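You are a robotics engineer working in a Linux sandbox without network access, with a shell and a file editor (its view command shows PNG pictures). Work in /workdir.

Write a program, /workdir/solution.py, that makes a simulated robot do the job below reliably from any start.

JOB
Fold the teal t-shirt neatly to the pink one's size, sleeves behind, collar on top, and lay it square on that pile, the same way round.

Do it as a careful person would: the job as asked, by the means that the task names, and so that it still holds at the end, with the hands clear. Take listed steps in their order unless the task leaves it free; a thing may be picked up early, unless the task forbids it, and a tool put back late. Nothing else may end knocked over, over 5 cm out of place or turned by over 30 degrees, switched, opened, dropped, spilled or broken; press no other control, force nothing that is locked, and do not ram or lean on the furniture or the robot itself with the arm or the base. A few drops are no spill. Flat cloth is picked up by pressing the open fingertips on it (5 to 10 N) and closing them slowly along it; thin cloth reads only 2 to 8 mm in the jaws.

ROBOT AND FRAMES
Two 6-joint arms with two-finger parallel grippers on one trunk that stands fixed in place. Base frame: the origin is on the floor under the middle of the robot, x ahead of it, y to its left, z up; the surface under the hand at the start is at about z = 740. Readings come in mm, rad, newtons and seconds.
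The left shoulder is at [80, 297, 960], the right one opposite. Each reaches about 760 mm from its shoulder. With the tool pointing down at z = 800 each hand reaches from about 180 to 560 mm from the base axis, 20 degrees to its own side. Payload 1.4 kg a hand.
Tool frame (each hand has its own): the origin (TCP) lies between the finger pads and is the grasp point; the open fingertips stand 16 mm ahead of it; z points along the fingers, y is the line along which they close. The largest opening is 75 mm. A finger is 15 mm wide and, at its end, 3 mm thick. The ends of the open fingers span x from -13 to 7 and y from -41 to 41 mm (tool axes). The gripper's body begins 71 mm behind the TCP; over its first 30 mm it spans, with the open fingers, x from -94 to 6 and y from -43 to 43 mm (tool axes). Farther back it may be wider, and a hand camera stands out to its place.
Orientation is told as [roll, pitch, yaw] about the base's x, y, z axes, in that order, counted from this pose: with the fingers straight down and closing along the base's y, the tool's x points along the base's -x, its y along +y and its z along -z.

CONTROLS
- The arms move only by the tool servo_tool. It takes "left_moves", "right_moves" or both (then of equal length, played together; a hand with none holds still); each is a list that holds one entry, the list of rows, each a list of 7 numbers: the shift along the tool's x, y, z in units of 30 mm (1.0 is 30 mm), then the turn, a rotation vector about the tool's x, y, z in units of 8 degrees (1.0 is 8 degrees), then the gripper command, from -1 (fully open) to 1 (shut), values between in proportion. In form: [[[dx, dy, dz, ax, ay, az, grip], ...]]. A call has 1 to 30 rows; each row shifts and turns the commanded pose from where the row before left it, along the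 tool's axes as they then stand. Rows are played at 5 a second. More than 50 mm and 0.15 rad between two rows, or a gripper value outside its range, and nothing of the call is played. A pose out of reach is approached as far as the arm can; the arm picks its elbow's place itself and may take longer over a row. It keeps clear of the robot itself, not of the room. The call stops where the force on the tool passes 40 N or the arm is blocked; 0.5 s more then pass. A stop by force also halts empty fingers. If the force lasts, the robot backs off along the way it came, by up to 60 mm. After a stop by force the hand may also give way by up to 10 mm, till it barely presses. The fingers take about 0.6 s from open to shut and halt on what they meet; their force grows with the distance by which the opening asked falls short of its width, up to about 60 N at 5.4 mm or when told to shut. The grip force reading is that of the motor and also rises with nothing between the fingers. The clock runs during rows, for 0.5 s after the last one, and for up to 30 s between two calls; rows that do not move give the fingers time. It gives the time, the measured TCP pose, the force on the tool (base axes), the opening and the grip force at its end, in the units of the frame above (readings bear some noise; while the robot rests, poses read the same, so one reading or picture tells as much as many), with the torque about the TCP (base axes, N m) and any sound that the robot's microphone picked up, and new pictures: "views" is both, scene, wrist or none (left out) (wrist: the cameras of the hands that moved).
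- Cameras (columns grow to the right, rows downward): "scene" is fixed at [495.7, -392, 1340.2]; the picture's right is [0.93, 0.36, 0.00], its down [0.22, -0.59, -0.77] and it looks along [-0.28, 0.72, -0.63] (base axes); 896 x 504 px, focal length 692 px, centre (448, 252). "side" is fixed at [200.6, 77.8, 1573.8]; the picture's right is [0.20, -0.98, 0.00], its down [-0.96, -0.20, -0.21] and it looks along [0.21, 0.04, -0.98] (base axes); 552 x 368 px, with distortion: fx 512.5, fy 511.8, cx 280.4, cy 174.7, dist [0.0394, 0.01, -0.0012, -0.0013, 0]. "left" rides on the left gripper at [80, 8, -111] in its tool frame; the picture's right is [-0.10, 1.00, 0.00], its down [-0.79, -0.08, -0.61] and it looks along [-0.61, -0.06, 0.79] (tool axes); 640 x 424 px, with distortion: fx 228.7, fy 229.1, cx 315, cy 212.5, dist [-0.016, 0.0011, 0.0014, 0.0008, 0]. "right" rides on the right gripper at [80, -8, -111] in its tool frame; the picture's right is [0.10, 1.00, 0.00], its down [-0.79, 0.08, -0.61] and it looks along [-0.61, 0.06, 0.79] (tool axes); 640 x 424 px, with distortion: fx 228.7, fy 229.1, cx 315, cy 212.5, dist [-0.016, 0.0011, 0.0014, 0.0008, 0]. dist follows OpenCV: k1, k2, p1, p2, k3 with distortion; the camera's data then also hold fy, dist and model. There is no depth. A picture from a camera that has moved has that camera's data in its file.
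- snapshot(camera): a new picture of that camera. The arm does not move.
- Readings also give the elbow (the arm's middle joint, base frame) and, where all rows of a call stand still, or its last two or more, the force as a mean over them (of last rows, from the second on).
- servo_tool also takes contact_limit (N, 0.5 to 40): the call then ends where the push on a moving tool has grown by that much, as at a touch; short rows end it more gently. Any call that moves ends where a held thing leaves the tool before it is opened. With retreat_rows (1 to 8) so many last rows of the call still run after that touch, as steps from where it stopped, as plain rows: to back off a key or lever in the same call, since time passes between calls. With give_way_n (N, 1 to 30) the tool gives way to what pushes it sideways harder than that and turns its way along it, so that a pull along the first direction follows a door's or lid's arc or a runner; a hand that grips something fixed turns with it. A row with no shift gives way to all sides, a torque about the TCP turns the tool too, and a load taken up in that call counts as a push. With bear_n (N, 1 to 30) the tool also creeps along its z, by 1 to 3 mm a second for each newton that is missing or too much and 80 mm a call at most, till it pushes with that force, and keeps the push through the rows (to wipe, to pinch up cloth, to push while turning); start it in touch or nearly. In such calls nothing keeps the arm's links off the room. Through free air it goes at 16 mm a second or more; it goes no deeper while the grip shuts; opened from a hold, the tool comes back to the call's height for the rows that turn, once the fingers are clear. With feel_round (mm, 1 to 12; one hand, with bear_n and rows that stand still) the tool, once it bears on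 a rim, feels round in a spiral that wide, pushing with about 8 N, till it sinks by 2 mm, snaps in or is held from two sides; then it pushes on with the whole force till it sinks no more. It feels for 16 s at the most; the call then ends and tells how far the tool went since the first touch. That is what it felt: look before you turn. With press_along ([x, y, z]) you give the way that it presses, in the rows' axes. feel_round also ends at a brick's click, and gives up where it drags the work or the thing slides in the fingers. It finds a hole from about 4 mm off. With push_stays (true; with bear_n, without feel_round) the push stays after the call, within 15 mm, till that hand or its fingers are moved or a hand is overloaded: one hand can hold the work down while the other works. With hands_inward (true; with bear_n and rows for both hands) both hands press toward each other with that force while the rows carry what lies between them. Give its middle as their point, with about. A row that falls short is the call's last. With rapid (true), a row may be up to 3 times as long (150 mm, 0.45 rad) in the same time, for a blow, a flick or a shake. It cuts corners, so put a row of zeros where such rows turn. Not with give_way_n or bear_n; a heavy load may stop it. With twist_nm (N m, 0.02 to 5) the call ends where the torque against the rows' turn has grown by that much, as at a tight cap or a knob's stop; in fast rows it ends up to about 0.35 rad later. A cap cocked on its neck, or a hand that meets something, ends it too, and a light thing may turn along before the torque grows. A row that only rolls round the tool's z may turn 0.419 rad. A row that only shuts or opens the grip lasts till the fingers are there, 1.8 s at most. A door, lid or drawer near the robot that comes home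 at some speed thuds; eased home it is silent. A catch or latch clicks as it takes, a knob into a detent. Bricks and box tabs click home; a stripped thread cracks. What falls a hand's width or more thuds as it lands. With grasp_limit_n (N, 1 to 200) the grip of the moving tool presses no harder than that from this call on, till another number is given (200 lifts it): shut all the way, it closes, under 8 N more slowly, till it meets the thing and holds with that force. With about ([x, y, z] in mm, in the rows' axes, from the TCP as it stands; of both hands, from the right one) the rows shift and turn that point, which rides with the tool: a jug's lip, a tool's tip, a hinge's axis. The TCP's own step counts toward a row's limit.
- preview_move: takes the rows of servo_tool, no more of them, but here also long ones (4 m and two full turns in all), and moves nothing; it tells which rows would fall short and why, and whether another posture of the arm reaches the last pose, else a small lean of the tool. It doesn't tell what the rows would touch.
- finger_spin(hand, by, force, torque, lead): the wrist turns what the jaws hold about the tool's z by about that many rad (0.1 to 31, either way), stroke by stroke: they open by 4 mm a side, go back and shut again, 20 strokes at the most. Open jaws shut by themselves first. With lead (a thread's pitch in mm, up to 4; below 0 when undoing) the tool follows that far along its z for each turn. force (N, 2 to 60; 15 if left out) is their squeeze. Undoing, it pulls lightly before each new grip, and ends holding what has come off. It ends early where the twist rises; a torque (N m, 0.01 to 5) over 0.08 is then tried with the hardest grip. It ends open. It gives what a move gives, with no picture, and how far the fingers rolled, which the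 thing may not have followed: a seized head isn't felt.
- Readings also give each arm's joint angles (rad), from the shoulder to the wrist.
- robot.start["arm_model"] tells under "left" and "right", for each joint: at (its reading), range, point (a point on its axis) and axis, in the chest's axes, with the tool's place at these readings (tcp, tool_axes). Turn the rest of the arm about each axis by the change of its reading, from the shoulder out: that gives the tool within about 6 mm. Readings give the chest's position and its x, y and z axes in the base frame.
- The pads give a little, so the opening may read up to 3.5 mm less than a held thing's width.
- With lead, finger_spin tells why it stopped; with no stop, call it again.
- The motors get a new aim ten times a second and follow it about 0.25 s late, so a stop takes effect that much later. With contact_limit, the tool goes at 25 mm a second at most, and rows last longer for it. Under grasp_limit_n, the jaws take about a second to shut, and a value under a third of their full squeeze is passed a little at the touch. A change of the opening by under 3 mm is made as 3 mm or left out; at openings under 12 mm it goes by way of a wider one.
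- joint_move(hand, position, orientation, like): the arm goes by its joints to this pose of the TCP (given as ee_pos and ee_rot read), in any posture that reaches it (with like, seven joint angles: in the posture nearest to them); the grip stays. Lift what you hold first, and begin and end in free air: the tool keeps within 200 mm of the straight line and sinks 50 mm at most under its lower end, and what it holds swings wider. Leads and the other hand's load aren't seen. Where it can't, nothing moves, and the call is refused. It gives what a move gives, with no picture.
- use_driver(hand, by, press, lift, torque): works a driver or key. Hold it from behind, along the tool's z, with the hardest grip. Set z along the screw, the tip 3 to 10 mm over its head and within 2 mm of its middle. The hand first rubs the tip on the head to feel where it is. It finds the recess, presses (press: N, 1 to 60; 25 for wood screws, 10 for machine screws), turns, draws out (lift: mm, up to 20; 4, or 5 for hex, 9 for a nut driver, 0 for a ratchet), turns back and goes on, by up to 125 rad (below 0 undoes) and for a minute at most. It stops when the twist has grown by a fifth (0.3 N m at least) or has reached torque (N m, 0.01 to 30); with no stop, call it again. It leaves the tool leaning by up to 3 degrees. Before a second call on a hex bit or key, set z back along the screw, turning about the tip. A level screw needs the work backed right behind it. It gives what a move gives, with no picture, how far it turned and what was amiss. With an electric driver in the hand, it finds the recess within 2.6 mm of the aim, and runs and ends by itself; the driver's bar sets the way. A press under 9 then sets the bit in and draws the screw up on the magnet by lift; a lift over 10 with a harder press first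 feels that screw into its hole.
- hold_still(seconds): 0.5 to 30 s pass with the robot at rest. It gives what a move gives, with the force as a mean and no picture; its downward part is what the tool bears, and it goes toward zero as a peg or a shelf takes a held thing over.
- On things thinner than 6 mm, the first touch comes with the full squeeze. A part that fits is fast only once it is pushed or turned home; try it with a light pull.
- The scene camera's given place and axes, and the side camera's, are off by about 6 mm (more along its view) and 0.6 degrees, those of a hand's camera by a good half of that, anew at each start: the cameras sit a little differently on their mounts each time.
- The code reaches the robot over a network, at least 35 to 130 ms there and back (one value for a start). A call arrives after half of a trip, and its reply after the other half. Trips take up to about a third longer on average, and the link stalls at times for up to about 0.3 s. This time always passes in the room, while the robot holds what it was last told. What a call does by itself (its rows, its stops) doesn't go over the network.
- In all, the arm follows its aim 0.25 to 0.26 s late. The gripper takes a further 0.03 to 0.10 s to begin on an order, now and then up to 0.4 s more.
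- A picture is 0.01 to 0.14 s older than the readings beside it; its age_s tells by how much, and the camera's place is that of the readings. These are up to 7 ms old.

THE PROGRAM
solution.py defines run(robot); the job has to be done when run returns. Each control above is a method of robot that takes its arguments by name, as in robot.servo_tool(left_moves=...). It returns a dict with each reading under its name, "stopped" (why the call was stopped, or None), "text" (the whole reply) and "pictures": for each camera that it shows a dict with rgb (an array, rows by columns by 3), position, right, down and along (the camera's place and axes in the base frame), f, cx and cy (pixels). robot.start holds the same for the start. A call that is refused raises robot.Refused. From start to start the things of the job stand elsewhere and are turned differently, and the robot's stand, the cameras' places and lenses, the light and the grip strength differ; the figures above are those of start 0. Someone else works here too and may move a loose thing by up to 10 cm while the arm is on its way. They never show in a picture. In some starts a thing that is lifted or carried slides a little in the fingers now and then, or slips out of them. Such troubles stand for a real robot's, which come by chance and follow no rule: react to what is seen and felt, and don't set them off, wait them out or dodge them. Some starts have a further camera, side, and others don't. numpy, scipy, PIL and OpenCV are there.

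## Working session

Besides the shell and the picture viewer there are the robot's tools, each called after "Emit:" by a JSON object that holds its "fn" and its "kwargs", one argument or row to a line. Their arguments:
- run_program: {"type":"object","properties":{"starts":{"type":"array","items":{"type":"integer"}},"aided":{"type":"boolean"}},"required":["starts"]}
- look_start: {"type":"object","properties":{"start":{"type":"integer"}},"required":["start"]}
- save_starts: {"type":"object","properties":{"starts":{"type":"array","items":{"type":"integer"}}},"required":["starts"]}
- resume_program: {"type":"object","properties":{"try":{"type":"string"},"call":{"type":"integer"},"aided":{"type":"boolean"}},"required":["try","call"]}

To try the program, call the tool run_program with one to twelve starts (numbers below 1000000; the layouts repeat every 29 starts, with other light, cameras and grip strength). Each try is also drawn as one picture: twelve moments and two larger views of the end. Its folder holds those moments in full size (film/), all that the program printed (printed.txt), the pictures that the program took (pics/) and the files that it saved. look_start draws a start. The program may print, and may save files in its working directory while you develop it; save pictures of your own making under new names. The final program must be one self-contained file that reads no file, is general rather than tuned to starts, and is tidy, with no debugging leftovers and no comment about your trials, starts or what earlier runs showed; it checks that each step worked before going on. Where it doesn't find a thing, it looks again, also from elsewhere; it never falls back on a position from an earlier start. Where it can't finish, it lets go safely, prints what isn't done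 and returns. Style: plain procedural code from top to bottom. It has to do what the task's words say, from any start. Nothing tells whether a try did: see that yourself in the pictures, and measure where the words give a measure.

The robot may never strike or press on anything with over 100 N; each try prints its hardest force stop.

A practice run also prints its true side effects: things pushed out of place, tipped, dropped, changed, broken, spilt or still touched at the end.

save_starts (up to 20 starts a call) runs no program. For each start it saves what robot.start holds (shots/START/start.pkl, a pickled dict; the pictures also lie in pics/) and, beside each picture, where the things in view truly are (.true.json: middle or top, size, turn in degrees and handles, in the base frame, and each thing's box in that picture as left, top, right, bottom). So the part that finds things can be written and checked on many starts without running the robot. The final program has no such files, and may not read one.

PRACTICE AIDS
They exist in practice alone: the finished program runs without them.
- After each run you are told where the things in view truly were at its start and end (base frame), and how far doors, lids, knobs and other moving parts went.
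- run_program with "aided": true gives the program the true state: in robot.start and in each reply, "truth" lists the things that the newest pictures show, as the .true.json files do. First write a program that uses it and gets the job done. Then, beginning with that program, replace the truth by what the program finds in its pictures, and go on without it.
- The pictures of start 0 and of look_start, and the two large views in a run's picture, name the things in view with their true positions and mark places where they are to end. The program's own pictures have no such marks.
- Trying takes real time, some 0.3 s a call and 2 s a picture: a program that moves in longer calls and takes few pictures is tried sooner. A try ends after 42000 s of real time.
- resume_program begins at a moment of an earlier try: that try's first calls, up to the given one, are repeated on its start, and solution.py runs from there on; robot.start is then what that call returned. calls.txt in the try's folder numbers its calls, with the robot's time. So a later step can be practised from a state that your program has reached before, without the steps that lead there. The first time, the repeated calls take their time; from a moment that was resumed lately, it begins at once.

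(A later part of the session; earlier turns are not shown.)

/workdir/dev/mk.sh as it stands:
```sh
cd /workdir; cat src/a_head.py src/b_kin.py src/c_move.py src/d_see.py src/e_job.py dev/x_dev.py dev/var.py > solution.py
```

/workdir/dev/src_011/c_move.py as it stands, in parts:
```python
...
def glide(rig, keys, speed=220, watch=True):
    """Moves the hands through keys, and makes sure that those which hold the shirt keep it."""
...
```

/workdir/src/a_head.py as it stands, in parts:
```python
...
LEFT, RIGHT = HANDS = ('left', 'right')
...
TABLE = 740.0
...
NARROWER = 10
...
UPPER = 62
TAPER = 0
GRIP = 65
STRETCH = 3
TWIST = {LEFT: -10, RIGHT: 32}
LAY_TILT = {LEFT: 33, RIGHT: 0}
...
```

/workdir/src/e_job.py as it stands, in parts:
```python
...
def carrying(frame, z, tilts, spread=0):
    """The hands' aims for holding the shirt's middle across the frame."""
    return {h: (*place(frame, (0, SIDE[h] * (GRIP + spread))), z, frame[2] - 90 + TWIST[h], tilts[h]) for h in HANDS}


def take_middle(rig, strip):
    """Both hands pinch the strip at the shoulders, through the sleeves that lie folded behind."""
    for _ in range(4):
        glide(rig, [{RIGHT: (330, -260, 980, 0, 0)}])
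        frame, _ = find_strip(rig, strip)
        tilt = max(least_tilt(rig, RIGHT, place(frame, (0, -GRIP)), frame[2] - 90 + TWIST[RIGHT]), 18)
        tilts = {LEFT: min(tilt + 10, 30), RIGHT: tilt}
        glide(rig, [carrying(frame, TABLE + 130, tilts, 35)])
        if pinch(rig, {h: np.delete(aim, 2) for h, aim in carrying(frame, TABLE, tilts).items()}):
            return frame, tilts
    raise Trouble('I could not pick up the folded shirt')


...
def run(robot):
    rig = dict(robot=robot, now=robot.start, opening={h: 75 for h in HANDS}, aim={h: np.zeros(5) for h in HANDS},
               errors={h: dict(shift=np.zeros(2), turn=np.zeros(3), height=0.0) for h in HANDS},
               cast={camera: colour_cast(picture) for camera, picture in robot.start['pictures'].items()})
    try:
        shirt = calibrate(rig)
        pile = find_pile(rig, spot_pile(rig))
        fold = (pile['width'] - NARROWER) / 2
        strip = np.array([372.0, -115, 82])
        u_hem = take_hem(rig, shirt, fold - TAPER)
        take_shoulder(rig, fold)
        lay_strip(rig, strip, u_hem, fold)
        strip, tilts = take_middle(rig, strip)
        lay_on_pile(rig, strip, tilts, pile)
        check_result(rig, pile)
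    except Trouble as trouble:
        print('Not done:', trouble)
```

```bash
cd /workdir; sed -i 's/TWIST\[RIGHT\]), 18)/TWIST[RIGHT]), 14)/; s/LEFT: min(tilt + 10, 30)/LEFT: min(tilt + 16, 35)/; s/np.array(\[372.0, -115, 82\])/np.array([374.0, -145, 82])/' src/e_job.py; sed -i 's/TWIST = {LEFT: -10, RIGHT: 32}/TWIST = {LEFT: -20, RIGHT: 32}/' src/a_head.py
cat > dev/var.py <<'EOF'
VAR = {12: dict(GRIP=68), 19: dict(GRIP=60), 25: dict(GRIP=68), 13: dict(GRIP=76), 21: dict(GRIP=68, TAPER=15), 26: dict(GRIP=60, TAPER=15),
       5: dict(GRIP=76, TAPER=15), 8: dict(GRIP=68, STRETCH=9), 3: dict(GRIP=76, STRETCH=9), 28: dict(GRIP=60, UPPER=78), 15: dict(GRIP=68, UPPER=78), 18: dict(GRIP=68, NARROWER=20)}
EOF
bash dev/mk.sh; cd /tmp/dry; for s in 12 19 25 13 21 26 5 8 3 28 15 18; do python3 /workdir/dev/dry3.py $s & [ $(jobs -r | wc -l) -ge 2 ] && wait -n; done | grep -v beyond; wait
```

```text
12 time 95
19 time 95
25 take_middle                  rows 10 gap 11@3 margin {'l': 0.07, 'r': 0.14} body {'l': 80, 'r': 99} wall 300 lean {'l': 33, 'r': 30} <<<
25 time 93
13 take_middle                  rows 11 gap 8@4 margin {'l': 0.05, 'r': 0.12} body {'l': 67, 'r': 99} wall 303 lean {'l': 33, 'r': 30} <<<
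13 time 93
21 time 95
26 time 94
8 time 96
5 time 95
3 time 96
28 take_middle                  rows 10 gap 1@4 margin {'l': 0.05, 'r': 0.12} body {'l': 80, 'r': 99} wall 282 lean {'l': 30, 'r': 24} <<<
28 time 92
18 time 96
15 time 95
```

```bash
cd /workdir; python3 - <<'EOF'
p='src/e_job.py'; s=open(p).read()
s=s.replace('''        glide(rig, [carrying(frame, TABLE + 130, tilts, 35)])
''','''        for hand, aim in carrying(frame, TABLE + 130, tilts, 35).items():
            glide(rig, [{hand: aim}])
''').replace("glide(rig, [{RIGHT: (330, -260, 980, 0, 0)}])","glide(rig, [{RIGHT: (330, -330, 980, 0, 0)}])")
open(p,'w').write(s)
EOF
bash dev/mk.sh; cd /tmp/dry; for s in 12 25 13 28; do python3 /workdir/dev/dry3.py $s & [ $(jobs -r | wc -l) -ge 2 ] && wait -n; done | grep -v beyond; wait
```

```text
12 time 97
25 time 95
13 time 96
28 time 94
```

Emit:
{"fn": "run_program", "kwargs": {
  "starts": [12,19,25,13,21,26,5,8,3,28,15,18],
  "aided": true
}}

```text
start 12: the program ran to its end; ended at 126 s after 74 calls; force stops 0; side effects: none; picture: runs/012_start12/film.png
truly, at the start (base frame, mm): teal t-shirt middle [447.0, 95.0, 742.0], its own corners (two of the hem, then the upper outer ends) [[187.0, 277.0, 742.0], [187.0, -87.0, 743.0], [574.0, -179.0, 743.0], [574.0, 369.0, 743.0]], the middle of its top edge [671.0, 95.0, 742.0], 100% lying open; folded pink t-shirt middle [310.0, -289.0, 771.0], turned -90.0 degrees; folded grey t-shirt middle [308.0, -287.0, 750.0], turned -93.0 degrees
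truly, at the end (base frame, mm): teal t-shirt middle [284.0, -291.0, 796.0], its own corners (two of the hem, then the upper outer ends) [[399.0, -277.0, 783.0], [334.0, -401.0, 745.0], [252.0, -300.0, 808.0], [291.0, -270.0, 794.0]], the middle of its top edge [410.0, -247.0, 785.0], 30% lying open; white card box right front ear middle [213.0, -532.0, 741.0], turned to 0.0 degrees (shut 90.0, open 0.0); white card box right side middle [212.0, -623.0, 741.0], turned to 0.0 degrees (shut 90.0, open 0.0); white card box front wall middle [313.0, -533.0, 741.0], turned to -0.0 degrees (shut 90.0, open 0.0); white card box wall top middle [313.0, -510.0, 741.0], turned to 0.0 degrees (shut 90.0, open 0.0); white card box inner wall middle [313.0, -488.0, 741.0], turned to 0.0 degrees (shut 90.0, open 0.0); white card box middle [313.0, -623.0, 741.0], turned -180.0 degrees; white card box right back ear middle [213.0, -713.0, 741.0], turned to 0.0 degrees (shut 90.0, open 0.0); white card box back wall middle [313.0, -714.0, 741.0], turned to -0.0 degrees (shut 90.0, open 0.0); white card box left front ear middle [413.0, -532.0, 741.0], turned to 0.0 degrees (shut 90.0, open 0.0); white card box left side middle [414.0, -623.0, 741.0], turned to 0.0 degrees (shut 90.0, open 0.0); white card box right lid wing middle [222.0, -802.0, 741.0], turned to 0.0 degrees (shut 90.0, open 0.0); folded pink t-shirt middle [310.0, -289.0, 771.0], turned -90.0 degrees; white card box left back ear middle [413.0, -713.0, 741.0], turned to 0.0 degrees (shut 90.0, open 0.0); white card box lid middle [313.0, -800.0, 741.0], turned to 0.0 degrees (shut 90.0, open 0.0); brown heat tape middle [483.0, -520.0, 748.0], turned -90.0 degrees
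truly, parts that move: white card box inner wall turns from 90 (shut) to 0 (open) degrees: 0 at the start, 0 to 0 on the way, 0 at the end; white card box wall top turns from 90 (shut) to 0 (open) degrees: 0 at the start, 0 to 0 on the way, 0 at the end; white card box front wall turns from 90 (shut) to 0 (open) degrees: -0 at the start, -0 to -0 on the way, -0 at the end; white card box left front ear turns from 90 (shut) to 0 (open) degrees: 0 at the start, 0 to 0 on the way, 0 at the end; white card box left side turns from 90 (shut) to 0 (open) degrees: 0 at the start, 0 to 0 on the way, 0 at the end; white card box right front ear turns from 90 (shut) to 0 (open) degrees: 0 at the start, 0 to 0 on the way, 0 at the end; white card box right side turns from 90 (shut) to 0 (open) degrees: 0 at the start, 0 to 0 on the way, 0 at the end; white card box right back ear turns from 90 (shut) to 0 (open) degrees: 0 at the start, 0 to 0 on the way, 0 at the end
beyond the far, left, near and right edge: [ 5. 33. 13. -1.]

start 19: the program ran to its end; ended at 116 s after 72 calls; force stops 0; side effects: none; picture: runs/012_start19/film.png
truly, at the start (base frame, mm): teal t-shirt middle [447.0, 95.0, 742.0], its own corners (two of the hem, then the upper outer ends) [[187.0, 277.0, 742.0], [187.0, -87.0, 743.0], [574.0, -180.0, 743.0], [574.0, 369.0, 743.0]], the middle of its top edge [671.0, 95.0, 742.0], 100% lying open; folded pink t-shirt middle [335.0, -276.0, 771.0], turned -100.0 degrees; folded grey t-shirt middle [333.0, -279.0, 750.0], turned -102.0 degrees
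truly, at the end (base frame, mm): teal t-shirt middle [322.0, -264.0, 796.0], its own corners (two of the hem, then the upper outer ends) [[413.0, -238.0, 787.0], [396.0, -393.0, 786.0], [281.0, -246.0, 803.0], [267.0, -141.0, 741.0]], the middle of its top edge [438.0, -270.0, 795.0], 28% lying open; white card box right front ear middle [212.0, -532.0, 741.0], turned to 0.0 degrees (shut 90.0, open 0.0); white card box front wall middle [313.0, -533.0, 741.0], turned to -0.0 degrees (shut 90.0, open 0.0); white card box wall top middle [313.0, -510.0, 741.0], turned to 0.0 degrees (shut 90.0, open 0.0); white card box right side middle [212.0, -623.0, 741.0], turned to 0.0 degrees (shut 90.0, open 0.0); white card box inner wall middle [313.0, -488.0, 741.0], turned to 0.0 degrees (shut 90.0, open 0.0); white card box middle [313.0, -623.0, 741.0], turned 180.0 degrees; white card box right back ear middle [212.0, -713.0, 741.0], turned to 0.0 degrees (shut 90.0, open 0.0); white card box left front ear middle [413.0, -532.0, 741.0], turned to 0.0 degrees (shut 90.0, open 0.0); white card box back wall middle [313.0, -714.0, 741.0], turned to -0.0 degrees (shut 90.0, open 0.0); white card box left side middle [413.0, -623.0, 741.0], turned to 0.0 degrees (shut 90.0, open 0.0); brown heat tape middle [483.0, -520.0, 748.0], turned -90.0 degrees; white card box left back ear middle [413.0, -713.0, 741.0], turned to 0.0 degrees (shut 90.0, open 0.0); folded pink t-shirt middle [335.0, -276.0, 771.0], turned -100.0 degrees; blue tin middle [483.0, -610.0, 748.0], turned -90.0 degrees; white card box right lid wing middle [222.0, -802.0, 741.0], turned to 0.0 degrees (shut 90.0, open 0.0)
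truly, parts that move: white card box inner wall turns from 90 (shut) to 0 (open) degrees: 0 at the start, 0 to 0 on the way, 0 at the end; white card box wall top turns from 90 (shut) to 0 (open) degrees: 0 at the start, 0 to 0 on the way, 0 at the end; white card box front wall turns from 90 (shut) to 0 (open) degrees: -0 at the start, -0 to -0 on the way, -0 at the end; white card box left front ear turns from 90 (shut) to 0 (open) degrees: 0 at the start, 0 to 0 on the way, 0 at the end; white card box left side turns from 90 (shut) to 0 (open) degrees: 0 at the start, 0 to 0 on the way, 0 at the end; white card box right front ear turns from 90 (shut) to 0 (open) degrees: 0 at the start, 0 to 0 on the way, 0 at the end; white card box right side turns from 90 (shut) to 0 (open) degrees: 0 at the start, 0 to 0 on the way, 0 at the end; white card box left back ear turns from 90 (shut) to 0 (open) degrees: 0 at the start, 0 to 0 on the way, 0 at the end
beyond the far, left, near and right edge: [-9. 49. -2. 17.]

start 25: the program ran to its end; ended at 104 s after 72 calls; force stops 0; side effects: none; picture: runs/012_start25/film.png
truly, at the start (base frame, mm): teal t-shirt middle [524.0, 132.0, 742.0], its own corners (two of the hem, then the upper outer ends) [[276.0, 331.0, 742.0], [253.0, -33.0, 743.0], [633.0, -150.0, 743.0], [668.0, 398.0, 743.0]], the middle of its top edge [748.0, 118.0, 742.0], 100% lying open; folded pink t-shirt middle [442.0, -330.0, 771.0], turned -97.0 degrees; folded grey t-shirt middle [440.0, -333.0, 750.0], turned -100.0 degrees
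truly, at the end (base frame, mm): teal t-shirt middle [504.0, -346.0, 811.0], its own corners (two of the hem, then the upper outer ends) [[510.0, -280.0, 783.0], [473.0, -446.0, 765.0], [508.0, -447.0, 771.0], [556.0, -239.0, 756.0]], the middle of its top edge [563.0, -336.0, 825.0], 19% lying open; folded pink t-shirt middle [442.0, -330.0, 771.0], turned -97.0 degrees; folded grey t-shirt middle [440.0, -333.0, 750.0], turned -100.0 degrees; white card box left front ear middle [463.0, -532.0, 741.0], turned to 0.0 degrees (shut 90.0, open 0.0)
truly, parts that move: white card box inner wall turns from 90 (shut) to 0 (open) degrees: 0 at the start, 0 to 0 on the way, 0 at the end; white card box wall top turns from 90 (shut) to 0 (open) degrees: 0 at the start, 0 to 0 on the way, 0 at the end; white card box front wall turns from 90 (shut) to 0 (open) degrees: -0 at the start, -0 to -0 on the way, -0 at the end; white card box right front ear turns from 90 (shut) to 0 (open) degrees: 0 at the start, 0 to 0 on the way, 0 at the end; white card box left front ear turns from 90 (shut) to 0 (open) degrees: 0 at the start, 0 to 0 on the way, 0 at the end; white card box right side turns from 90 (shut) to 0 (open) degrees: 0 at the start, 0 to 0 on the way, 0 at the end; white card box left side turns from 90 (shut) to 0 (open) degrees: 0 at the start, 0 to 0 on the way, 0 at the end
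beyond the far, left, near and right edge: [  41.   41. -136.   15.]

start 13: the program ran to its end; ended at 117 s after 70 calls; force stops 0; side effects: none; picture: runs/012_start13/film.png
truly, at the start (base frame, mm): teal t-shirt middle [473.0, 185.0, 742.0], its own corners (two of the hem, then the upper outer ends) [[210.0, 363.0, 742.0], [217.0, -2.0, 743.0], [605.0, -87.0, 743.0], [595.0, 462.0, 743.0]], the middle of its top edge [697.0, 189.0, 742.0], 100% lying open; folded pink t-shirt middle [500.0, -288.0, 771.0], turned -84.0 degrees; folded grey t-shirt middle [500.0, -281.0, 750.0], turned -86.0 degrees
truly, at the end (base frame, mm): teal t-shirt middle [491.0, -273.0, 796.0], its own corners (two of the hem, then the upper outer ends) [[601.0, -204.0, 783.0], [579.0, -393.0, 764.0], [426.0, -317.0, 796.0], [518.0, -272.0, 786.0]], the middle of its top edge [586.0, -250.0, 803.0], 28% lying open; white card box right side middle [262.0, -573.0, 741.0], turned to 0.0 degrees (shut 90.0, open 0.0); white card box right front ear middle [263.0, -482.0, 741.0], turned to 0.0 degrees (shut 90.0, open 0.0); white card box middle [363.0, -573.0, 741.0], turned -180.0 degrees; white card box right back ear middle [263.0, -663.0, 741.0], turned to 0.0 degrees (shut 90.0, open 0.0); white card box front wall middle [363.0, -483.0, 741.0], turned to -0.0 degrees (shut 90.0, open 0.0); white card box wall top middle [363.0, -460.0, 741.0], turned to 0.0 degrees (shut 90.0, open 0.0); white card box inner wall middle [363.0, -438.0, 741.0], turned to 0.0 degrees (shut 90.0, open 0.0); white card box back wall middle [363.0, -664.0, 741.0], turned to -0.0 degrees (shut 90.0, open 0.0); white card box right lid wing middle [272.0, -752.0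, 741.0], turned to 0.0 degrees (shut 90.0, open 0.0); white card box left side middle [464.0, -573.0, 741.0], turned to 0.0 degrees (shut 90.0, open 0.0); white card box left front ear middle [463.0, -482.0, 741.0], turned to 0.0 degrees (shut 90.0, open 0.0); white card box lid middle [363.0, -750.0, 741.0], turned to 0.0 degrees (shut 90.0, open 0.0); white card box left back ear middle [463.0, -663.0, 741.0], turned to 0.0 degrees (shut 90.0, open 0.0); blue tin middle [533.0, -560.0, 748.0], turned -90.0 degrees; brown heat tape middle [533.0, -470.0, 748.0], turned -90.0 degrees
truly, parts that move: white card box inner wall turns from 90 (shut) to 0 (open) degrees: 0 at the start, 0 to 0 on the way, 0 at the end; white card box wall top turns from 90 (shut) to 0 (open) degrees: 0 at the start, 0 to 0 on the way, 0 at the end; white card box right front ear turns from 90 (shut) to 0 (open) degrees: 0 at the start, 0 to 0 on the way, 0 at the end; white card box front wall turns from 90 (shut) to 0 (open) degrees: -0 at the start, -0 to -0 on the way, -0 at the end; white card box right side turns from 90 (shut) to 0 (open) degrees: 0 at the start, 0 to 0 on the way, 0 at the end; white card box back wall turns from 90 (shut) to 0 (open) degrees: -0 at the start, -0 to -0 on the way, -0 at the end; white card box lid turns from 90 (shut) to 0 (open) degrees: 0 at the start, 0 to 0 on the way, 0 at the end; white card box left front ear turns from 90 (shut) to 0 (open) degrees: 0 at the start, 0 to 0 on the way, 0 at the end
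beyond the far, left, near and right edge: [20. 36. 11.  7.]

start 21: the program ran to its end; ended at 122 s after 71 calls; force stops 0; side effects: none; picture: runs/012_start21/film.png
truly, at the start (base frame, mm): teal t-shirt middle [447.0, 95.0, 742.0], its own corners (two of the hem, then the upper outer ends) [[187.0, 277.0, 742.0], [187.0, -87.0, 743.0], [574.0, -180.0, 743.0], [574.0, 369.0, 743.0]], the middle of its top edge [671.0, 95.0, 742.0], 100% lying open; folded pink t-shirt middle [396.0, -340.0, 771.0], turned -78.0 degrees; folded grey t-shirt middle [396.0, -330.0, 750.0], turned -80.0 degrees
truly, at the end (base frame, mm): teal t-shirt middle [389.0, -348.0, 802.0], its own corners (two of the hem, then the upper outer ends) [[439.0, -219.0, 768.0], [493.0, -424.0, 804.0], [361.0, -469.0, 801.0], [339.0, -251.0, 776.0]], the middle of its top edge [402.0, -338.0, 807.0], 29% lying open; white card box right front ear middle [212.0, -532.0, 741.0], turned to 0.0 degrees (shut 90.0, open 0.0); white card box front wall middle [313.0, -533.0, 741.0], turned to -0.0 degrees (shut 90.0, open 0.0); white card box wall top middle [313.0, -510.0, 741.0], turned to 0.0 degrees (shut 90.0, open 0.0); white card box inner wall middle [313.0, -488.0, 741.0], turned to 0.0 degrees (shut 90.0, open 0.0); white card box right side middle [212.0, -623.0, 741.0], turned to 0.0 degrees (shut 90.0, open 0.0); white card box middle [313.0, -623.0, 741.0], turned 180.0 degrees; white card box left front ear middle [413.0, -532.0, 741.0], turned to 0.0 degrees (shut 90.0, open 0.0); white card box right back ear middle [212.0, -713.0, 741.0], turned to 0.0 degrees (shut 90.0, open 0.0); white card box back wall middle [313.0, -714.0, 741.0],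 turned to -0.0 degrees (shut 90.0, open 0.0); white card box left side middle [413.0, -623.0, 741.0], turned to 0.0 degrees (shut 90.0, open 0.0); folded pink t-shirt middle [396.0, -340.0, 771.0], turned -78.0 degrees; brown heat tape middle [483.0, -520.0, 748.0], turned -90.0 degrees; folded grey t-shirt middle [396.0, -330.0, 750.0], turned -80.0 degrees; blue tin middle [483.0, -610.0, 748.0], turned -90.0 degrees; white card box left back ear middle [413.0, -713.0, 741.0], turned to 0.0 degrees (shut 90.0, open 0.0)
truly, parts that move: white card box inner wall turns from 90 (shut) to 0 (open) degrees: 0 at the start, 0 to 0 on the way, 0 at the end; white card box left front ear turns from 90 (shut) to 0 (open) degrees: 0 at the start, 0 to 0 on the way, 0 at the end; white card box wall top turns from 90 (shut) to 0 (open) degrees: 0 at the start, 0 to 0 on the way, 0 at the end; white card box front wall turns from 90 (shut) to 0 (open) degrees: -0 at the start, -0 to -0 on the way, -0 at the end; white card box right front ear turns from 90 (shut) to 0 (open) degrees: 0 at the start, 0 to 0 on the way, 0 at the end; white card box right side turns from 90 (shut) to 0 (open) degrees: 0 at the start, 0 to 0 on the way, 0 at the end; white card box back wall turns from 90 (shut) to 0 (open) degrees: -0 at the start, -0 to -0 on the way, -0 at the end; white card box right back ear turns from 90 (shut) to 0 (open) degrees: 0 at the start, 0 to 0 on the way, 0 at the end
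beyond the far, left, near and right edge: [  7.  30. -26.  31.]

start 26: the program ran to its end; ended at 125 s after 72 calls; force stops 0; side effects: none; picture: runs/012_start26/film.png
truly, at the start (base frame, mm): teal t-shirt middle [447.0, 95.0, 742.0], its own corners (two of the hem, then the upper outer ends) [[187.0, 277.0, 742.0], [187.0, -87.0, 743.0], [574.0, -180.0, 743.0], [574.0, 369.0, 743.0]], the middle of its top edge [671.0, 95.0, 742.0], 100% lying open; folded pink t-shirt middle [360.0, -336.0, 771.0], turned -76.0 degrees; folded grey t-shirt middle [359.0, -327.0, 750.0], turned -79.0 degrees
truly, at the end (base frame, mm): teal t-shirt middle [347.0, -344.0, 803.0], its own corners (two of the hem, then the upper outer ends) [[438.0, -239.0, 787.0], [453.0, -366.0, 786.0], [320.0, -381.0, 807.0], [278.0, -261.0, 783.0]], the middle of its top edge [424.0, -299.0, 803.0], 23% lying open; white card box right front ear middle [212.0, -532.0, 741.0], turned to 0.0 degrees (shut 90.0, open 0.0); white card box front wall middle [313.0, -533.0, 741.0], turned to -0.0 degrees (shut 90.0, open 0.0); white card box right side middle [212.0, -623.0, 741.0], turned to 0.0 degrees (shut 90.0, open 0.0); white card box wall top middle [313.0, -510.0, 741.0], turned to 0.0 degrees (shut 90.0, open 0.0); white card box inner wall middle [313.0, -488.0, 741.0], turned to 0.0 degrees (shut 90.0, open 0.0); white card box middle [313.0, -623.0, 741.0], turned 180.0 degrees; white card box right back ear middle [212.0, -713.0, 741.0], turned to 0.0 degrees (shut 90.0, open 0.0); white card box left front ear middle [413.0, -532.0, 741.0], turned to 0.0 degrees (shut 90.0, open 0.0); white card box back wall middle [313.0, -714.0, 741.0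], turned to -0.0 degrees (shut 90.0, open 0.0); white card box left side middle [413.0, -623.0, 741.0], turned to 0.0 degrees (shut 90.0, open 0.0); folded pink t-shirt middle [360.0, -336.0, 771.0], turned -76.0 degrees; folded grey t-shirt middle [359.0, -327.0, 750.0], turned -79.0 degrees; brown heat tape middle [483.0, -520.0, 748.0], turned -90.0 degrees; white card box left back ear middle [413.0, -713.0, 741.0], turned to 0.0 degrees (shut 90.0, open 0.0); blue tin middle [483.0, -610.0, 748.0], turned -90.0 degrees
truly, parts that move: white card box inner wall turns from 90 (shut) to 0 (open) degrees: 0 at the start, 0 to 0 on the way, 0 at the end; white card box left front ear turns from 90 (shut) to 0 (open) degrees: 0 at the start, 0 to 0 on the way, 0 at the end; white card box wall top turns from 90 (shut) to 0 (open) degrees: 0 at the start, 0 to 0 on the way, 0 at the end; white card box front wall turns from 90 (shut) to 0 (open) degrees: -0 at the start, -0 to -0 on the way, -0 at the end; white card box left side turns from 90 (shut) to 0 (open) degrees: 0 at the start, 0 to 0 on the way, 0 at the end; white card box right front ear turns from 90 (shut) to 0 (open) degrees: 0 at the start, 0 to 0 on the way, 0 at the end; white card box right side turns from 90 (shut) to 0 (open) degrees: 0 at the start, 0 to 0 on the way, 0 at the end; white card box back wall turns from 90 (shut) to 0 (open) degrees: -0 at the start, -0 to -0 on the way, -0 at the end
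beyond the far, left, near and right edge: [-1.  5. -8. 11.]

start 5: the program ran to its end; ended at 121 s after 71 calls; force stops 0; side effects: none; picture: runs/012_start5/film.png
truly, at the start (base frame, mm): teal t-shirt middle [447.0, 95.0, 742.0], its own corners (two of the hem, then the upper outer ends) [[187.0, 277.0, 742.0], [187.0, -87.0, 743.0], [574.0, -180.0, 743.0], [574.0, 369.0, 743.0]], the middle of its top edge [671.0, 95.0, 742.0], 100% lying open; folded pink t-shirt middle [339.0, -323.0, 771.0], turned -100.0 degrees; folded grey t-shirt middle [337.0, -326.0, 750.0], turned -103.0 degrees
truly, at the end (base frame, mm): teal t-shirt middle [311.0, -322.0, 795.0], its own corners (two of the hem, then the upper outer ends) [[407.0, -228.0, 788.0], [375.0, -472.0, 745.0], [242.0, -357.0, 788.0], [289.0, -238.0, 790.0]], the middle of its top edge [399.0, -288.0, 798.0], 30% lying open; white card box right front ear middle [212.0, -532.0, 741.0], turned to 0.0 degrees (shut 90.0, open 0.0); white card box right side middle [212.0, -623.0, 741.0], turned to -0.0 degrees (shut 90.0, open 0.0); white card box front wall middle [313.0, -533.0, 741.0], turned to -0.0 degrees (shut 90.0, open 0.0); white card box wall top middle [313.0, -510.0, 741.0], turned to 0.0 degrees (shut 90.0, open 0.0); white card box inner wall middle [313.0, -488.0, 741.0], turned to 0.0 degrees (shut 90.0, open 0.0); white card box middle [313.0, -623.0, 742.0], turned 180.0 degrees; white card box right back ear middle [212.0, -713.0, 741.0], turned to -0.0 degrees (shut 90.0, open 0.0); white card box left front ear middle [413.0, -532.0, 741.0], turned to 0.0 degrees (shut 90.0, open 0.0); white card box back wall middle [313.0, -714.0, 741.0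], turned to -0.0 degrees (shut 90.0, open 0.0); white card box left side middle [413.0, -623.0, 741.0], turned to -0.0 degrees (shut 90.0, open 0.0); folded pink t-shirt middle [339.0, -323.0, 771.0], turned -100.0 degrees; folded grey t-shirt middle [337.0, -326.0, 750.0], turned -103.0 degrees; brown heat tape middle [483.0, -520.0, 748.0], turned -90.0 degrees; white card box left back ear middle [413.0, -713.0, 741.0], turned to -0.0 degrees (shut 90.0, open 0.0); blue tin middle [483.0, -610.0, 748.0], turned -90.0 degrees
truly, parts that move: white card box inner wall turns from 90 (shut) to 0 (open) degrees: 0 at the start, 0 to 0 on the way, 0 at the end; white card box wall top turns from 90 (shut) to 0 (open) degrees: 0 at the start, 0 to 0 on the way, 0 at the end; white card box front wall turns from 90 (shut) to 0 (open) degrees: -0 at the start, -0 to -0 on the way, -0 at the end; white card box left front ear turns from 90 (shut) to 0 (open) degrees: 0 at the start, 0 to 0 on the way, 0 at the end; white card box right front ear turns from 90 (shut) to 0 (open) degrees: 0 at the start, 0 to 0 on the way, 0 at the end; white card box left side turns from 90 (shut) to 0 (open) degrees: 0 at the start, 0 to 0 on the way, -0 at the end; white card box right side turns from 90 (shut) to 0 (open) degrees: 0 at the start, 0 to 0 on the way, -0 at the end; white card box right back ear turns from 90 (shut) to 0 (open) degrees: -0 at the start, -0 to -0 on the way, -0 at the end
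beyond the far, left, near and right edge: [-20.  18.  17.  12.]

start 8: the program ran to its end; ended at 117 s after 70 calls; force stops 0; side effects: none; picture: runs/012_start8/film.png
truly, at the start (base frame, mm): teal t-shirt middle [506.0, 202.0, 742.0], its own corners (two of the hem, then the upper outer ends) [[248.0, 386.0, 742.0], [245.0, 22.0, 743.0], [630.0, -74.0, 743.0], [635.0, 475.0, 743.0]], the middle of its top edge [730.0, 200.0, 742.0], 100% lying open; folded pink t-shirt middle [404.0, -269.0, 771.0], turned -92.0 degrees; folded grey t-shirt middle [401.0, -268.0, 750.0], turned -94.0 degrees
truly, at the end (base frame, mm): teal t-shirt middle [385.0, -237.0, 802.0], its own corners (two of the hem, then the upper outer ends) [[480.0, -180.0, 790.0], [446.0, -282.0, 786.0], [429.0, -210.0, 811.0], [371.0, -298.0, 801.0]], the middle of its top edge [494.0, -201.0, 783.0], 22% lying open; white card box right side middle [262.0, -573.0, 741.0], turned to 0.0 degrees (shut 90.0, open 0.0); white card box right front ear middle [262.0, -482.0, 741.0], turned to 0.0 degrees (shut 90.0, open 0.0); white card box right back ear middle [262.0, -663.0, 741.0], turned to 0.0 degrees (shut 90.0, open 0.0); white card box middle [363.0, -573.0, 741.0], turned 180.0 degrees; white card box front wall middle [363.0, -483.0, 741.0], turned to -0.0 degrees (shut 90.0, open 0.0); white card box wall top middle [363.0, -460.0, 741.0], turned to 0.0 degrees (shut 90.0, open 0.0); white card box inner wall middle [363.0, -438.0, 741.0], turned to 0.0 degrees (shut 90.0, open 0.0); white card box back wall middle [363.0, -664.0, 741.0], turned to -0.0 degrees (shut 90.0, open 0.0); white card box right lid wing middle [272.0, -752.0, 741.0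], turned to 0.0 degrees (shut 90.0, open 0.0); white card box left side middle [463.0, -573.0, 741.0], turned to 0.0 degrees (shut 90.0, open 0.0); white card box left front ear middle [463.0, -482.0, 741.0], turned to 0.0 degrees (shut 90.0, open 0.0); white card box lid middle [363.0, -750.0, 741.0], turned to 0.0 degrees (shut 90.0, open 0.0); white card box left back ear middle [463.0, -663.0, 741.0], turned to 0.0 degrees (shut 90.0, open 0.0); folded pink t-shirt middle [404.0, -269.0, 771.0], turned -92.0 degrees; blue tin middle [533.0, -560.0, 748.0], turned -90.0 degrees
truly, parts that move: white card box inner wall turns from 90 (shut) to 0 (open) degrees: 0 at the start, 0 to 0 on the way, 0 at the end; white card box wall top turns from 90 (shut) to 0 (open) degrees: 0 at the start, 0 to 0 on the way, 0 at the end; white card box right front ear turns from 90 (shut) to 0 (open) degrees: 0 at the start, 0 to 0 on the way, 0 at the end; white card box front wall turns from 90 (shut) to 0 (open) degrees: -0 at the start, -0 to -0 on the way, -0 at the end; white card box left front ear turns from 90 (shut) to 0 (open) degrees: 0 at the start, 0 to 0 on the way, 0 at the end; white card box left side turns from 90 (shut) to 0 (open) degrees: 0 at the start, 0 to 0 on the way, 0 at the end; white card box right side turns from 90 (shut) to 0 (open) degrees: 0 at the start, 0 to 0 on the way, 0 at the end; white card box back wall turns from 90 (shut) to 0 (open) degrees: -0 at the start, -0 to -0 on the way, -0 at the end
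beyond the far, left, near and right edge: [ -8.  31.  14. -36.]

start 3: the program ran to its end; ended at 64 s after 49 calls; force stops 0; side effects: none; picture: runs/012_start3/film.png
truly, at the start (base frame, mm): teal t-shirt middle [451.0, 185.0, 742.0], its own corners (two of the hem, then the upper outer ends) [[183.0, 354.0, 742.0], [201.0, -10.0, 743.0], [592.0, -82.0, 742.0], [564.0, 466.0, 743.0]], the middle of its top edge [675.0, 197.0, 742.0], 100% lying open; folded pink t-shirt middle [388.0, -301.0, 771.0], turned -100.0 degrees; folded grey t-shirt middle [386.0, -303.0, 750.0], turned -102.0 degrees; white card box inner wall middle [313.0, -438.0, 741.0], turned to 0.0 degrees (shut 90.0, open 0.0)
truly, at the end (base frame, mm): teal t-shirt middle [337.0, -110.0, 773.0], its own corners (two of the hem, then the upper outer ends) [[337.0, -362.0, 783.0], [319.0, -344.0, 800.0], [376.0, 5.0, 751.0], [402.0, -31.0, 741.0]], the middle of its top edge [375.0, 81.0, 750.0], 24% lying open; folded grey t-shirt middle [386.0, -303.0, 750.0], turned -102.0 degrees; folded pink t-shirt middle [388.0, -301.0, 771.0], turned -100.0 degrees
truly, parts that move: white card box inner wall turns from 90 (shut) to 0 (open) degrees: 0 at the start, 0 to 0 on the way, 0 at the end; white card box wall top turns from 90 (shut) to 0 (open) degrees: 0 at the start, 0 to 0 on the way, 0 at the end; white card box right front ear turns from 90 (shut) to 0 (open) degrees: 0 at the start, 0 to 0 on the way, 0 at the end; white card box front wall turns from 90 (shut) to 0 (open) degrees: -0 at the start, -0 to -0 on the way, -0 at the end; white card box left front ear turns from 90 (shut) to 0 (open) degrees: 0 at the start, 0 to 0 on the way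, 0 at the end; white card box left side turns from 90 (shut) to 0 (open) degrees: 0 at the start, 0 to 0 on the way, 0 at the end; white card box right side turns from 90 (shut) to 0 (open) degrees: 0 at the start, 0 to 0 on the way, 0 at the end; white card box back wall turns from 90 (shut) to 0 (open) degrees: -0 at the start, -0 to -0 on the way, -0 at the end
Not done: an arm was stopped: stopped in row 3 (left hand): the arm was blocked (hand on the other arm); the commanded pose is now the measured one

start 28: the program ran to its end; ended at 111 s after 70 calls; force stops 0; side effects: none; picture: runs/012_start28/film.png
truly, at the start (base frame, mm): teal t-shirt middle [492.0, 179.0, 742.0], its own corners (two of the hem, then the upper outer ends) [[234.0, 363.0, 742.0], [231.0, -1.0, 743.0], [616.0, -97.0, 743.0], [621.0, 452.0, 743.0]], the middle of its top edge [716.0, 177.0, 742.0], 100% lying open; folded pink t-shirt middle [460.0, -272.0, 771.0], turned -91.0 degrees; folded grey t-shirt middle [457.0, -270.0, 750.0], turned -93.0 degrees
truly, at the end (base frame, mm): teal t-shirt middle [467.0, -262.0, 803.0], its own corners (two of the hem, then the upper outer ends) [[549.0, -147.0, 751.0], [496.0, -344.0, 783.0], [385.0, -340.0, 796.0], [474.0, -224.0, 790.0]], the middle of its top edge [442.0, -271.0, 812.0], 23% lying open; white card box right side middle [262.0, -573.0, 741.0], turned to 0.0 degrees (shut 90.0, open 0.0); white card box right front ear middle [262.0, -482.0, 741.0], turned to 0.0 degrees (shut 90.0, open 0.0); white card box middle [363.0, -573.0, 741.0], turned 180.0 degrees; white card box front wall middle [363.0, -483.0, 741.0], turned to -0.0 degrees (shut 90.0, open 0.0); white card box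 right back ear middle [262.0, -663.0, 741.0], turned to 0.0 degrees (shut 90.0, open 0.0); white card box wall top middle [363.0, -460.0, 741.0], turned to 0.0 degrees (shut 90.0, open 0.0); white card box inner wall middle [363.0, -438.0, 741.0], turned to 0.0 degrees (shut 90.0, open 0.0); white card box back wall middle [363.0, -664.0, 741.0], turned to -0.0 degrees (shut 90.0, open 0.0); white card box right lid wing middle [272.0, -752.0, 741.0], turned to 0.0 degrees (shut 90.0, open 0.0); white card box left side middle [463.0, -573.0, 741.0], turned to 0.0 degrees (shut 90.0, open 0.0); white card box left front ear middle [463.0, -482.0, 741.0], turned to 0.0 degrees (shut 90.0, open 0.0); white card box lid middle [363.0, -750.0, 741.0], turned to 0.0 degrees (shut 90.0, open 0.0); white card box left back ear middle [463.0, -663.0, 741.0], turned to 0.0 degrees (shut 90.0, open 0.0); blue tin middle [533.0, -560.0, 748.0], turned -90.0 degrees; brown heat tape middle [533.0, -470.0, 748.0], turned -90.0 degrees
truly, parts that move: white card box inner wall turns from 90 (shut) to 0 (open) degrees: 0 at the start, 0 to 0 on the way, 0 at the end; white card box wall top turns from 90 (shut) to 0 (open) degrees: 0 at the start, 0 to 0 on the way, 0 at the end; white card box right front ear turns from 90 (shut) to 0 (open) degrees: 0 at the start, 0 to 0 on the way, 0 at the end; white card box front wall turns from 90 (shut) to 0 (open) degrees: -0 at the start, -0 to -0 on the way, -0 at the end; white card box left front ear turns from 90 (shut) to 0 (open) degrees: 0 at the start, 0 to 0 on the way, 0 at the end; white card box right side turns from 90 (shut) to 0 (open) degrees: 0 at the start, 0 to 0 on the way, 0 at the end; white card box back wall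 turns from 90 (shut) to 0 (open) degrees: -0 at the start, -0 to -0 on the way, -0 at the end; white card box right back ear turns from 90 (shut) to 0 (open) degrees: 0 at the start, 0 to 0 on the way, 0 at the end
beyond the far, left, near and right edge: [  8.  36. -32.  21.]

start 15: the program ran to its end; ended at 122 s after 72 calls; force stops 0; side effects: none; picture: runs/012_start15/film.png
truly, at the start (base frame, mm): teal t-shirt middle [434.0, 184.0, 742.0], its own corners (two of the hem, then the upper outer ends) [[174.0, 366.0, 742.0], [175.0, 1.0, 743.0], [561.0, -90.0, 743.0], [561.0, 458.0, 743.0]], the middle of its top edge [658.0, 184.0, 742.0], 100% lying open; folded pink t-shirt middle [359.0, -287.0, 771.0], turned -97.0 degrees; folded grey t-shirt middle [356.0, -289.0, 750.0], turned -99.0 degrees
truly, at the end (base frame, mm): teal t-shirt middle [359.0, -281.0, 801.0], its own corners (two of the hem, then the upper outer ends) [[425.0, -212.0, 789.0], [425.0, -370.0, 783.0], [302.0, -333.0, 804.0], [283.0, -158.0, 745.0]], the middle of its top edge [442.0, -299.0, 804.0], 23% lying open; white card box right side middle [212.0, -573.0, 741.0], turned to 0.0 degrees (shut 90.0, open 0.0); white card box right front ear middle [212.0, -482.0, 741.0], turned to 0.0 degrees (shut 90.0, open 0.0); white card box middle [313.0, -573.0, 741.0], turned 180.0 degrees; white card box front wall middle [313.0, -483.0, 741.0], turned to -0.0 degrees (shut 90.0, open 0.0); white card box right back ear middle [212.0, -663.0, 741.0], turned to 0.0 degrees (shut 90.0, open 0.0); white card box wall top middle [313.0, -460.0, 741.0], turned to 0.0 degrees (shut 90.0, open 0.0); white card box inner wall middle [313.0, -438.0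, 741.0], turned to 0.0 degrees (shut 90.0, open 0.0); white card box back wall middle [313.0, -664.0, 741.0], turned to -0.0 degrees (shut 90.0, open 0.0); white card box left side middle [413.0, -573.0, 741.0], turned to 0.0 degrees (shut 90.0, open 0.0); white card box left front ear middle [413.0, -482.0, 741.0], turned to 0.0 degrees (shut 90.0, open 0.0); white card box right lid wing middle [222.0, -752.0, 741.0], turned to 0.0 degrees (shut 90.0, open 0.0); white card box lid middle [313.0, -750.0, 741.0], turned to 0.0 degrees (shut 90.0, open 0.0); white card box left back ear middle [413.0, -663.0, 741.0], turned to 0.0 degrees (shut 90.0, open 0.0); blue tin middle [483.0, -560.0, 748.0], turned -90.0 degrees; folded pink t-shirt middle [359.0, -287.0, 771.0], turned -97.0 degrees
truly, parts that move: white card box inner wall turns from 90 (shut) to 0 (open) degrees: 0 at the start, 0 to 0 on the way, 0 at the end; white card box wall top turns from 90 (shut) to 0 (open) degrees: 0 at the start, 0 to 0 on the way, 0 at the end; white card box right front ear turns from 90 (shut) to 0 (open) degrees: 0 at the start, 0 to 0 on the way, 0 at the end; white card box front wall turns from 90 (shut) to 0 (open) degrees: -0 at the start, -0 to -0 on the way, -0 at the end; white card box left front ear turns from 90 (shut) to 0 (open) degrees: 0 at the start, 0 to 0 on the way, 0 at the end; white card box left side turns from 90 (shut) to 0 (open) degrees: 0 at the start, 0 to 0 on the way, 0 at the end; white card box back wall turns from 90 (shut) to 0 (open) degrees: -0 at the start, -0 to -0 on the way, -0 at the end; white card box left back ear turns from 90 (shut) to 0 (open) degrees: 0 at the start, 0 to 0 on the way, 0 at the end
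beyond the far, left, near and right edge: [  2.  38. -18.  16.]

start 18: the program ran to its end; ended at 120 s after 70 calls; force stops 0; side effects: none; picture: runs/012_start18/film.png
truly, at the start (base frame, mm): teal t-shirt middle [489.0, 184.0, 742.0], its own corners (two of the hem, then the upper outer ends) [[245.0, 387.0, 742.0], [215.0, 24.0, 743.0], [593.0, -100.0, 743.0], [638.0, 447.0, 743.0]], the middle of its top edge [712.0, 166.0, 742.0], 100% lying open; folded pink t-shirt middle [388.0, -283.0, 771.0], turned -85.0 degrees; folded grey t-shirt middle [389.0, -276.0, 750.0], turned -88.0 degrees
truly, at the end (base frame, mm): teal t-shirt middle [366.0, -274.0, 792.0], its own corners (two of the hem, then the upper outer ends) [[466.0, -185.0, 783.0], [441.0, -397.0, 742.0], [312.0, -332.0, 801.0], [308.0, -168.0, 741.0]], the middle of its top edge [468.0, -270.0, 798.0], 30% lying open; white card box right side middle [262.0, -573.0, 741.0], turned to 0.0 degrees (shut 90.0, open 0.0); white card box right front ear middle [262.0, -482.0, 741.0], turned to 0.0 degrees (shut 90.0, open 0.0); white card box right back ear middle [262.0, -663.0, 741.0], turned to 0.0 degrees (shut 90.0, open 0.0); white card box middle [363.0, -573.0, 741.0], turned 180.0 degrees; white card box front wall middle [363.0, -483.0, 741.0], turned to -0.0 degrees (shut 90.0, open 0.0); white card box wall top middle [363.0, -460.0, 741.0], turned to 0.0 degrees (shut 90.0, open 0.0); white card box inner wall middle [363.0, -438.0, 741.0], turned to 0.0 degrees (shut 90.0, open 0.0); white card box back wall middle [363.0, -664.0, 741.0], turned to -0.0 degrees (shut 90.0, open 0.0); white card box right lid wing middle [272.0, -752.0, 741.0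], turned to 0.0 degrees (shut 90.0, open 0.0); white card box left side middle [463.0, -573.0, 741.0], turned to 0.0 degrees (shut 90.0, open 0.0); white card box left front ear middle [463.0, -482.0, 741.0], turned to 0.0 degrees (shut 90.0, open 0.0); white card box lid middle [363.0, -750.0, 741.0], turned to 0.0 degrees (shut 90.0, open 0.0); white card box left back ear middle [463.0, -663.0, 741.0], turned to 0.0 degrees (shut 90.0, open 0.0); folded pink t-shirt middle [388.0, -283.0, 771.0], turned -85.0 degrees; folded grey t-shirt middle [389.0, -276.0, 750.0], turned -88.0 degrees
truly, parts that move: white card box inner wall turns from 90 (shut) to 0 (open) degrees: 0 at the start, 0 to 0 on the way, 0 at the end; white card box wall top turns from 90 (shut) to 0 (open) degrees: 0 at the start, 0 to 0 on the way, 0 at the end; white card box right front ear turns from 90 (shut) to 0 (open) degrees: 0 at the start, 0 to 0 on the way, 0 at the end; white card box front wall turns from 90 (shut) to 0 (open) degrees: -0 at the start, -0 to -0 on the way, -0 at the end; white card box left front ear turns from 90 (shut) to 0 (open) degrees: 0 at the start, 0 to 0 on the way, 0 at the end; white card box left side turns from 90 (shut) to 0 (open) degrees: 0 at the start, 0 to 0 on the way, 0 at the end; white card box right side turns from 90 (shut) to 0 (open) degrees: 0 at the start, 0 to 0 on the way, 0 at the end; white card box back wall turns from 90 (shut) to 0 (open) degrees: -0 at the start, -0 to -0 on the way, -0 at the end
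beyond the far, left, near and right edge: [-13.  67.  22.   1.]
```

```bash
cd /workdir; ls; ls dev src runs | head -150; wc -l src/*
```

```text
dev
pics
runs
shots
solution.py
src
start0
summ.py
dev:
base.py
clear.py
coll.py
collfit.py
collfit2.py
dry.py
dry2.py
dry3.py
e1.py
e2.py
e3.py
e4.py
e5.py
fin.py
kin.py
lib1.py
mid.py
mk.sh
mont.py
pt.py
s1.py
src_010
src_011
t1.py
t10.py
t2.py
t3.py
t4.py
t5.py
t6.py
t7.py
t8.py
t9.py
topp.py
topv.py
var.py
vis.py
x_dev.py
x_lib.py

runs:
002_start1
004_start0
005_start19
005_start21
005_start26
006_start12
006_start19
006_start21
006_start26
006_start5
007_start0
007_start19
007_start21
007_start26
008_start12
008_start13
008_start15
008_start18
008_start19
008_start21
008_start25
008_start26
008_start28
008_start3
008_start5
008_start8
009_start12
009_start13
009_start15
009_start18
009_start19
009_start21
009_start25
009_start26
009_start28
009_start3
009_start5
009_start8
010_start12
010_start13
010_start15
010_start16
010_start19
010_start21
010_start25
010_start26
010_start28
010_start3
010_start5
010_start8
011_start12
011_start13
011_start15
011_start16
011_start19
011_start21
011_start25
011_start26
011_start28
011_start3
011_start5
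011_start8
012_start12
012_start13
012_start15
012_start18
012_start19
012_start21
012_start25
012_start26
012_start28
012_start3
012_start5
012_start8

src:
a_head.py
b_kin.py
c_move.py
d_see.py
e_job.py
   48 src/a_head.py
  133 src/b_kin.py
   73 src/c_move.py
  188 src/d_see.py
  271 src/e_job.py
  713 total
```

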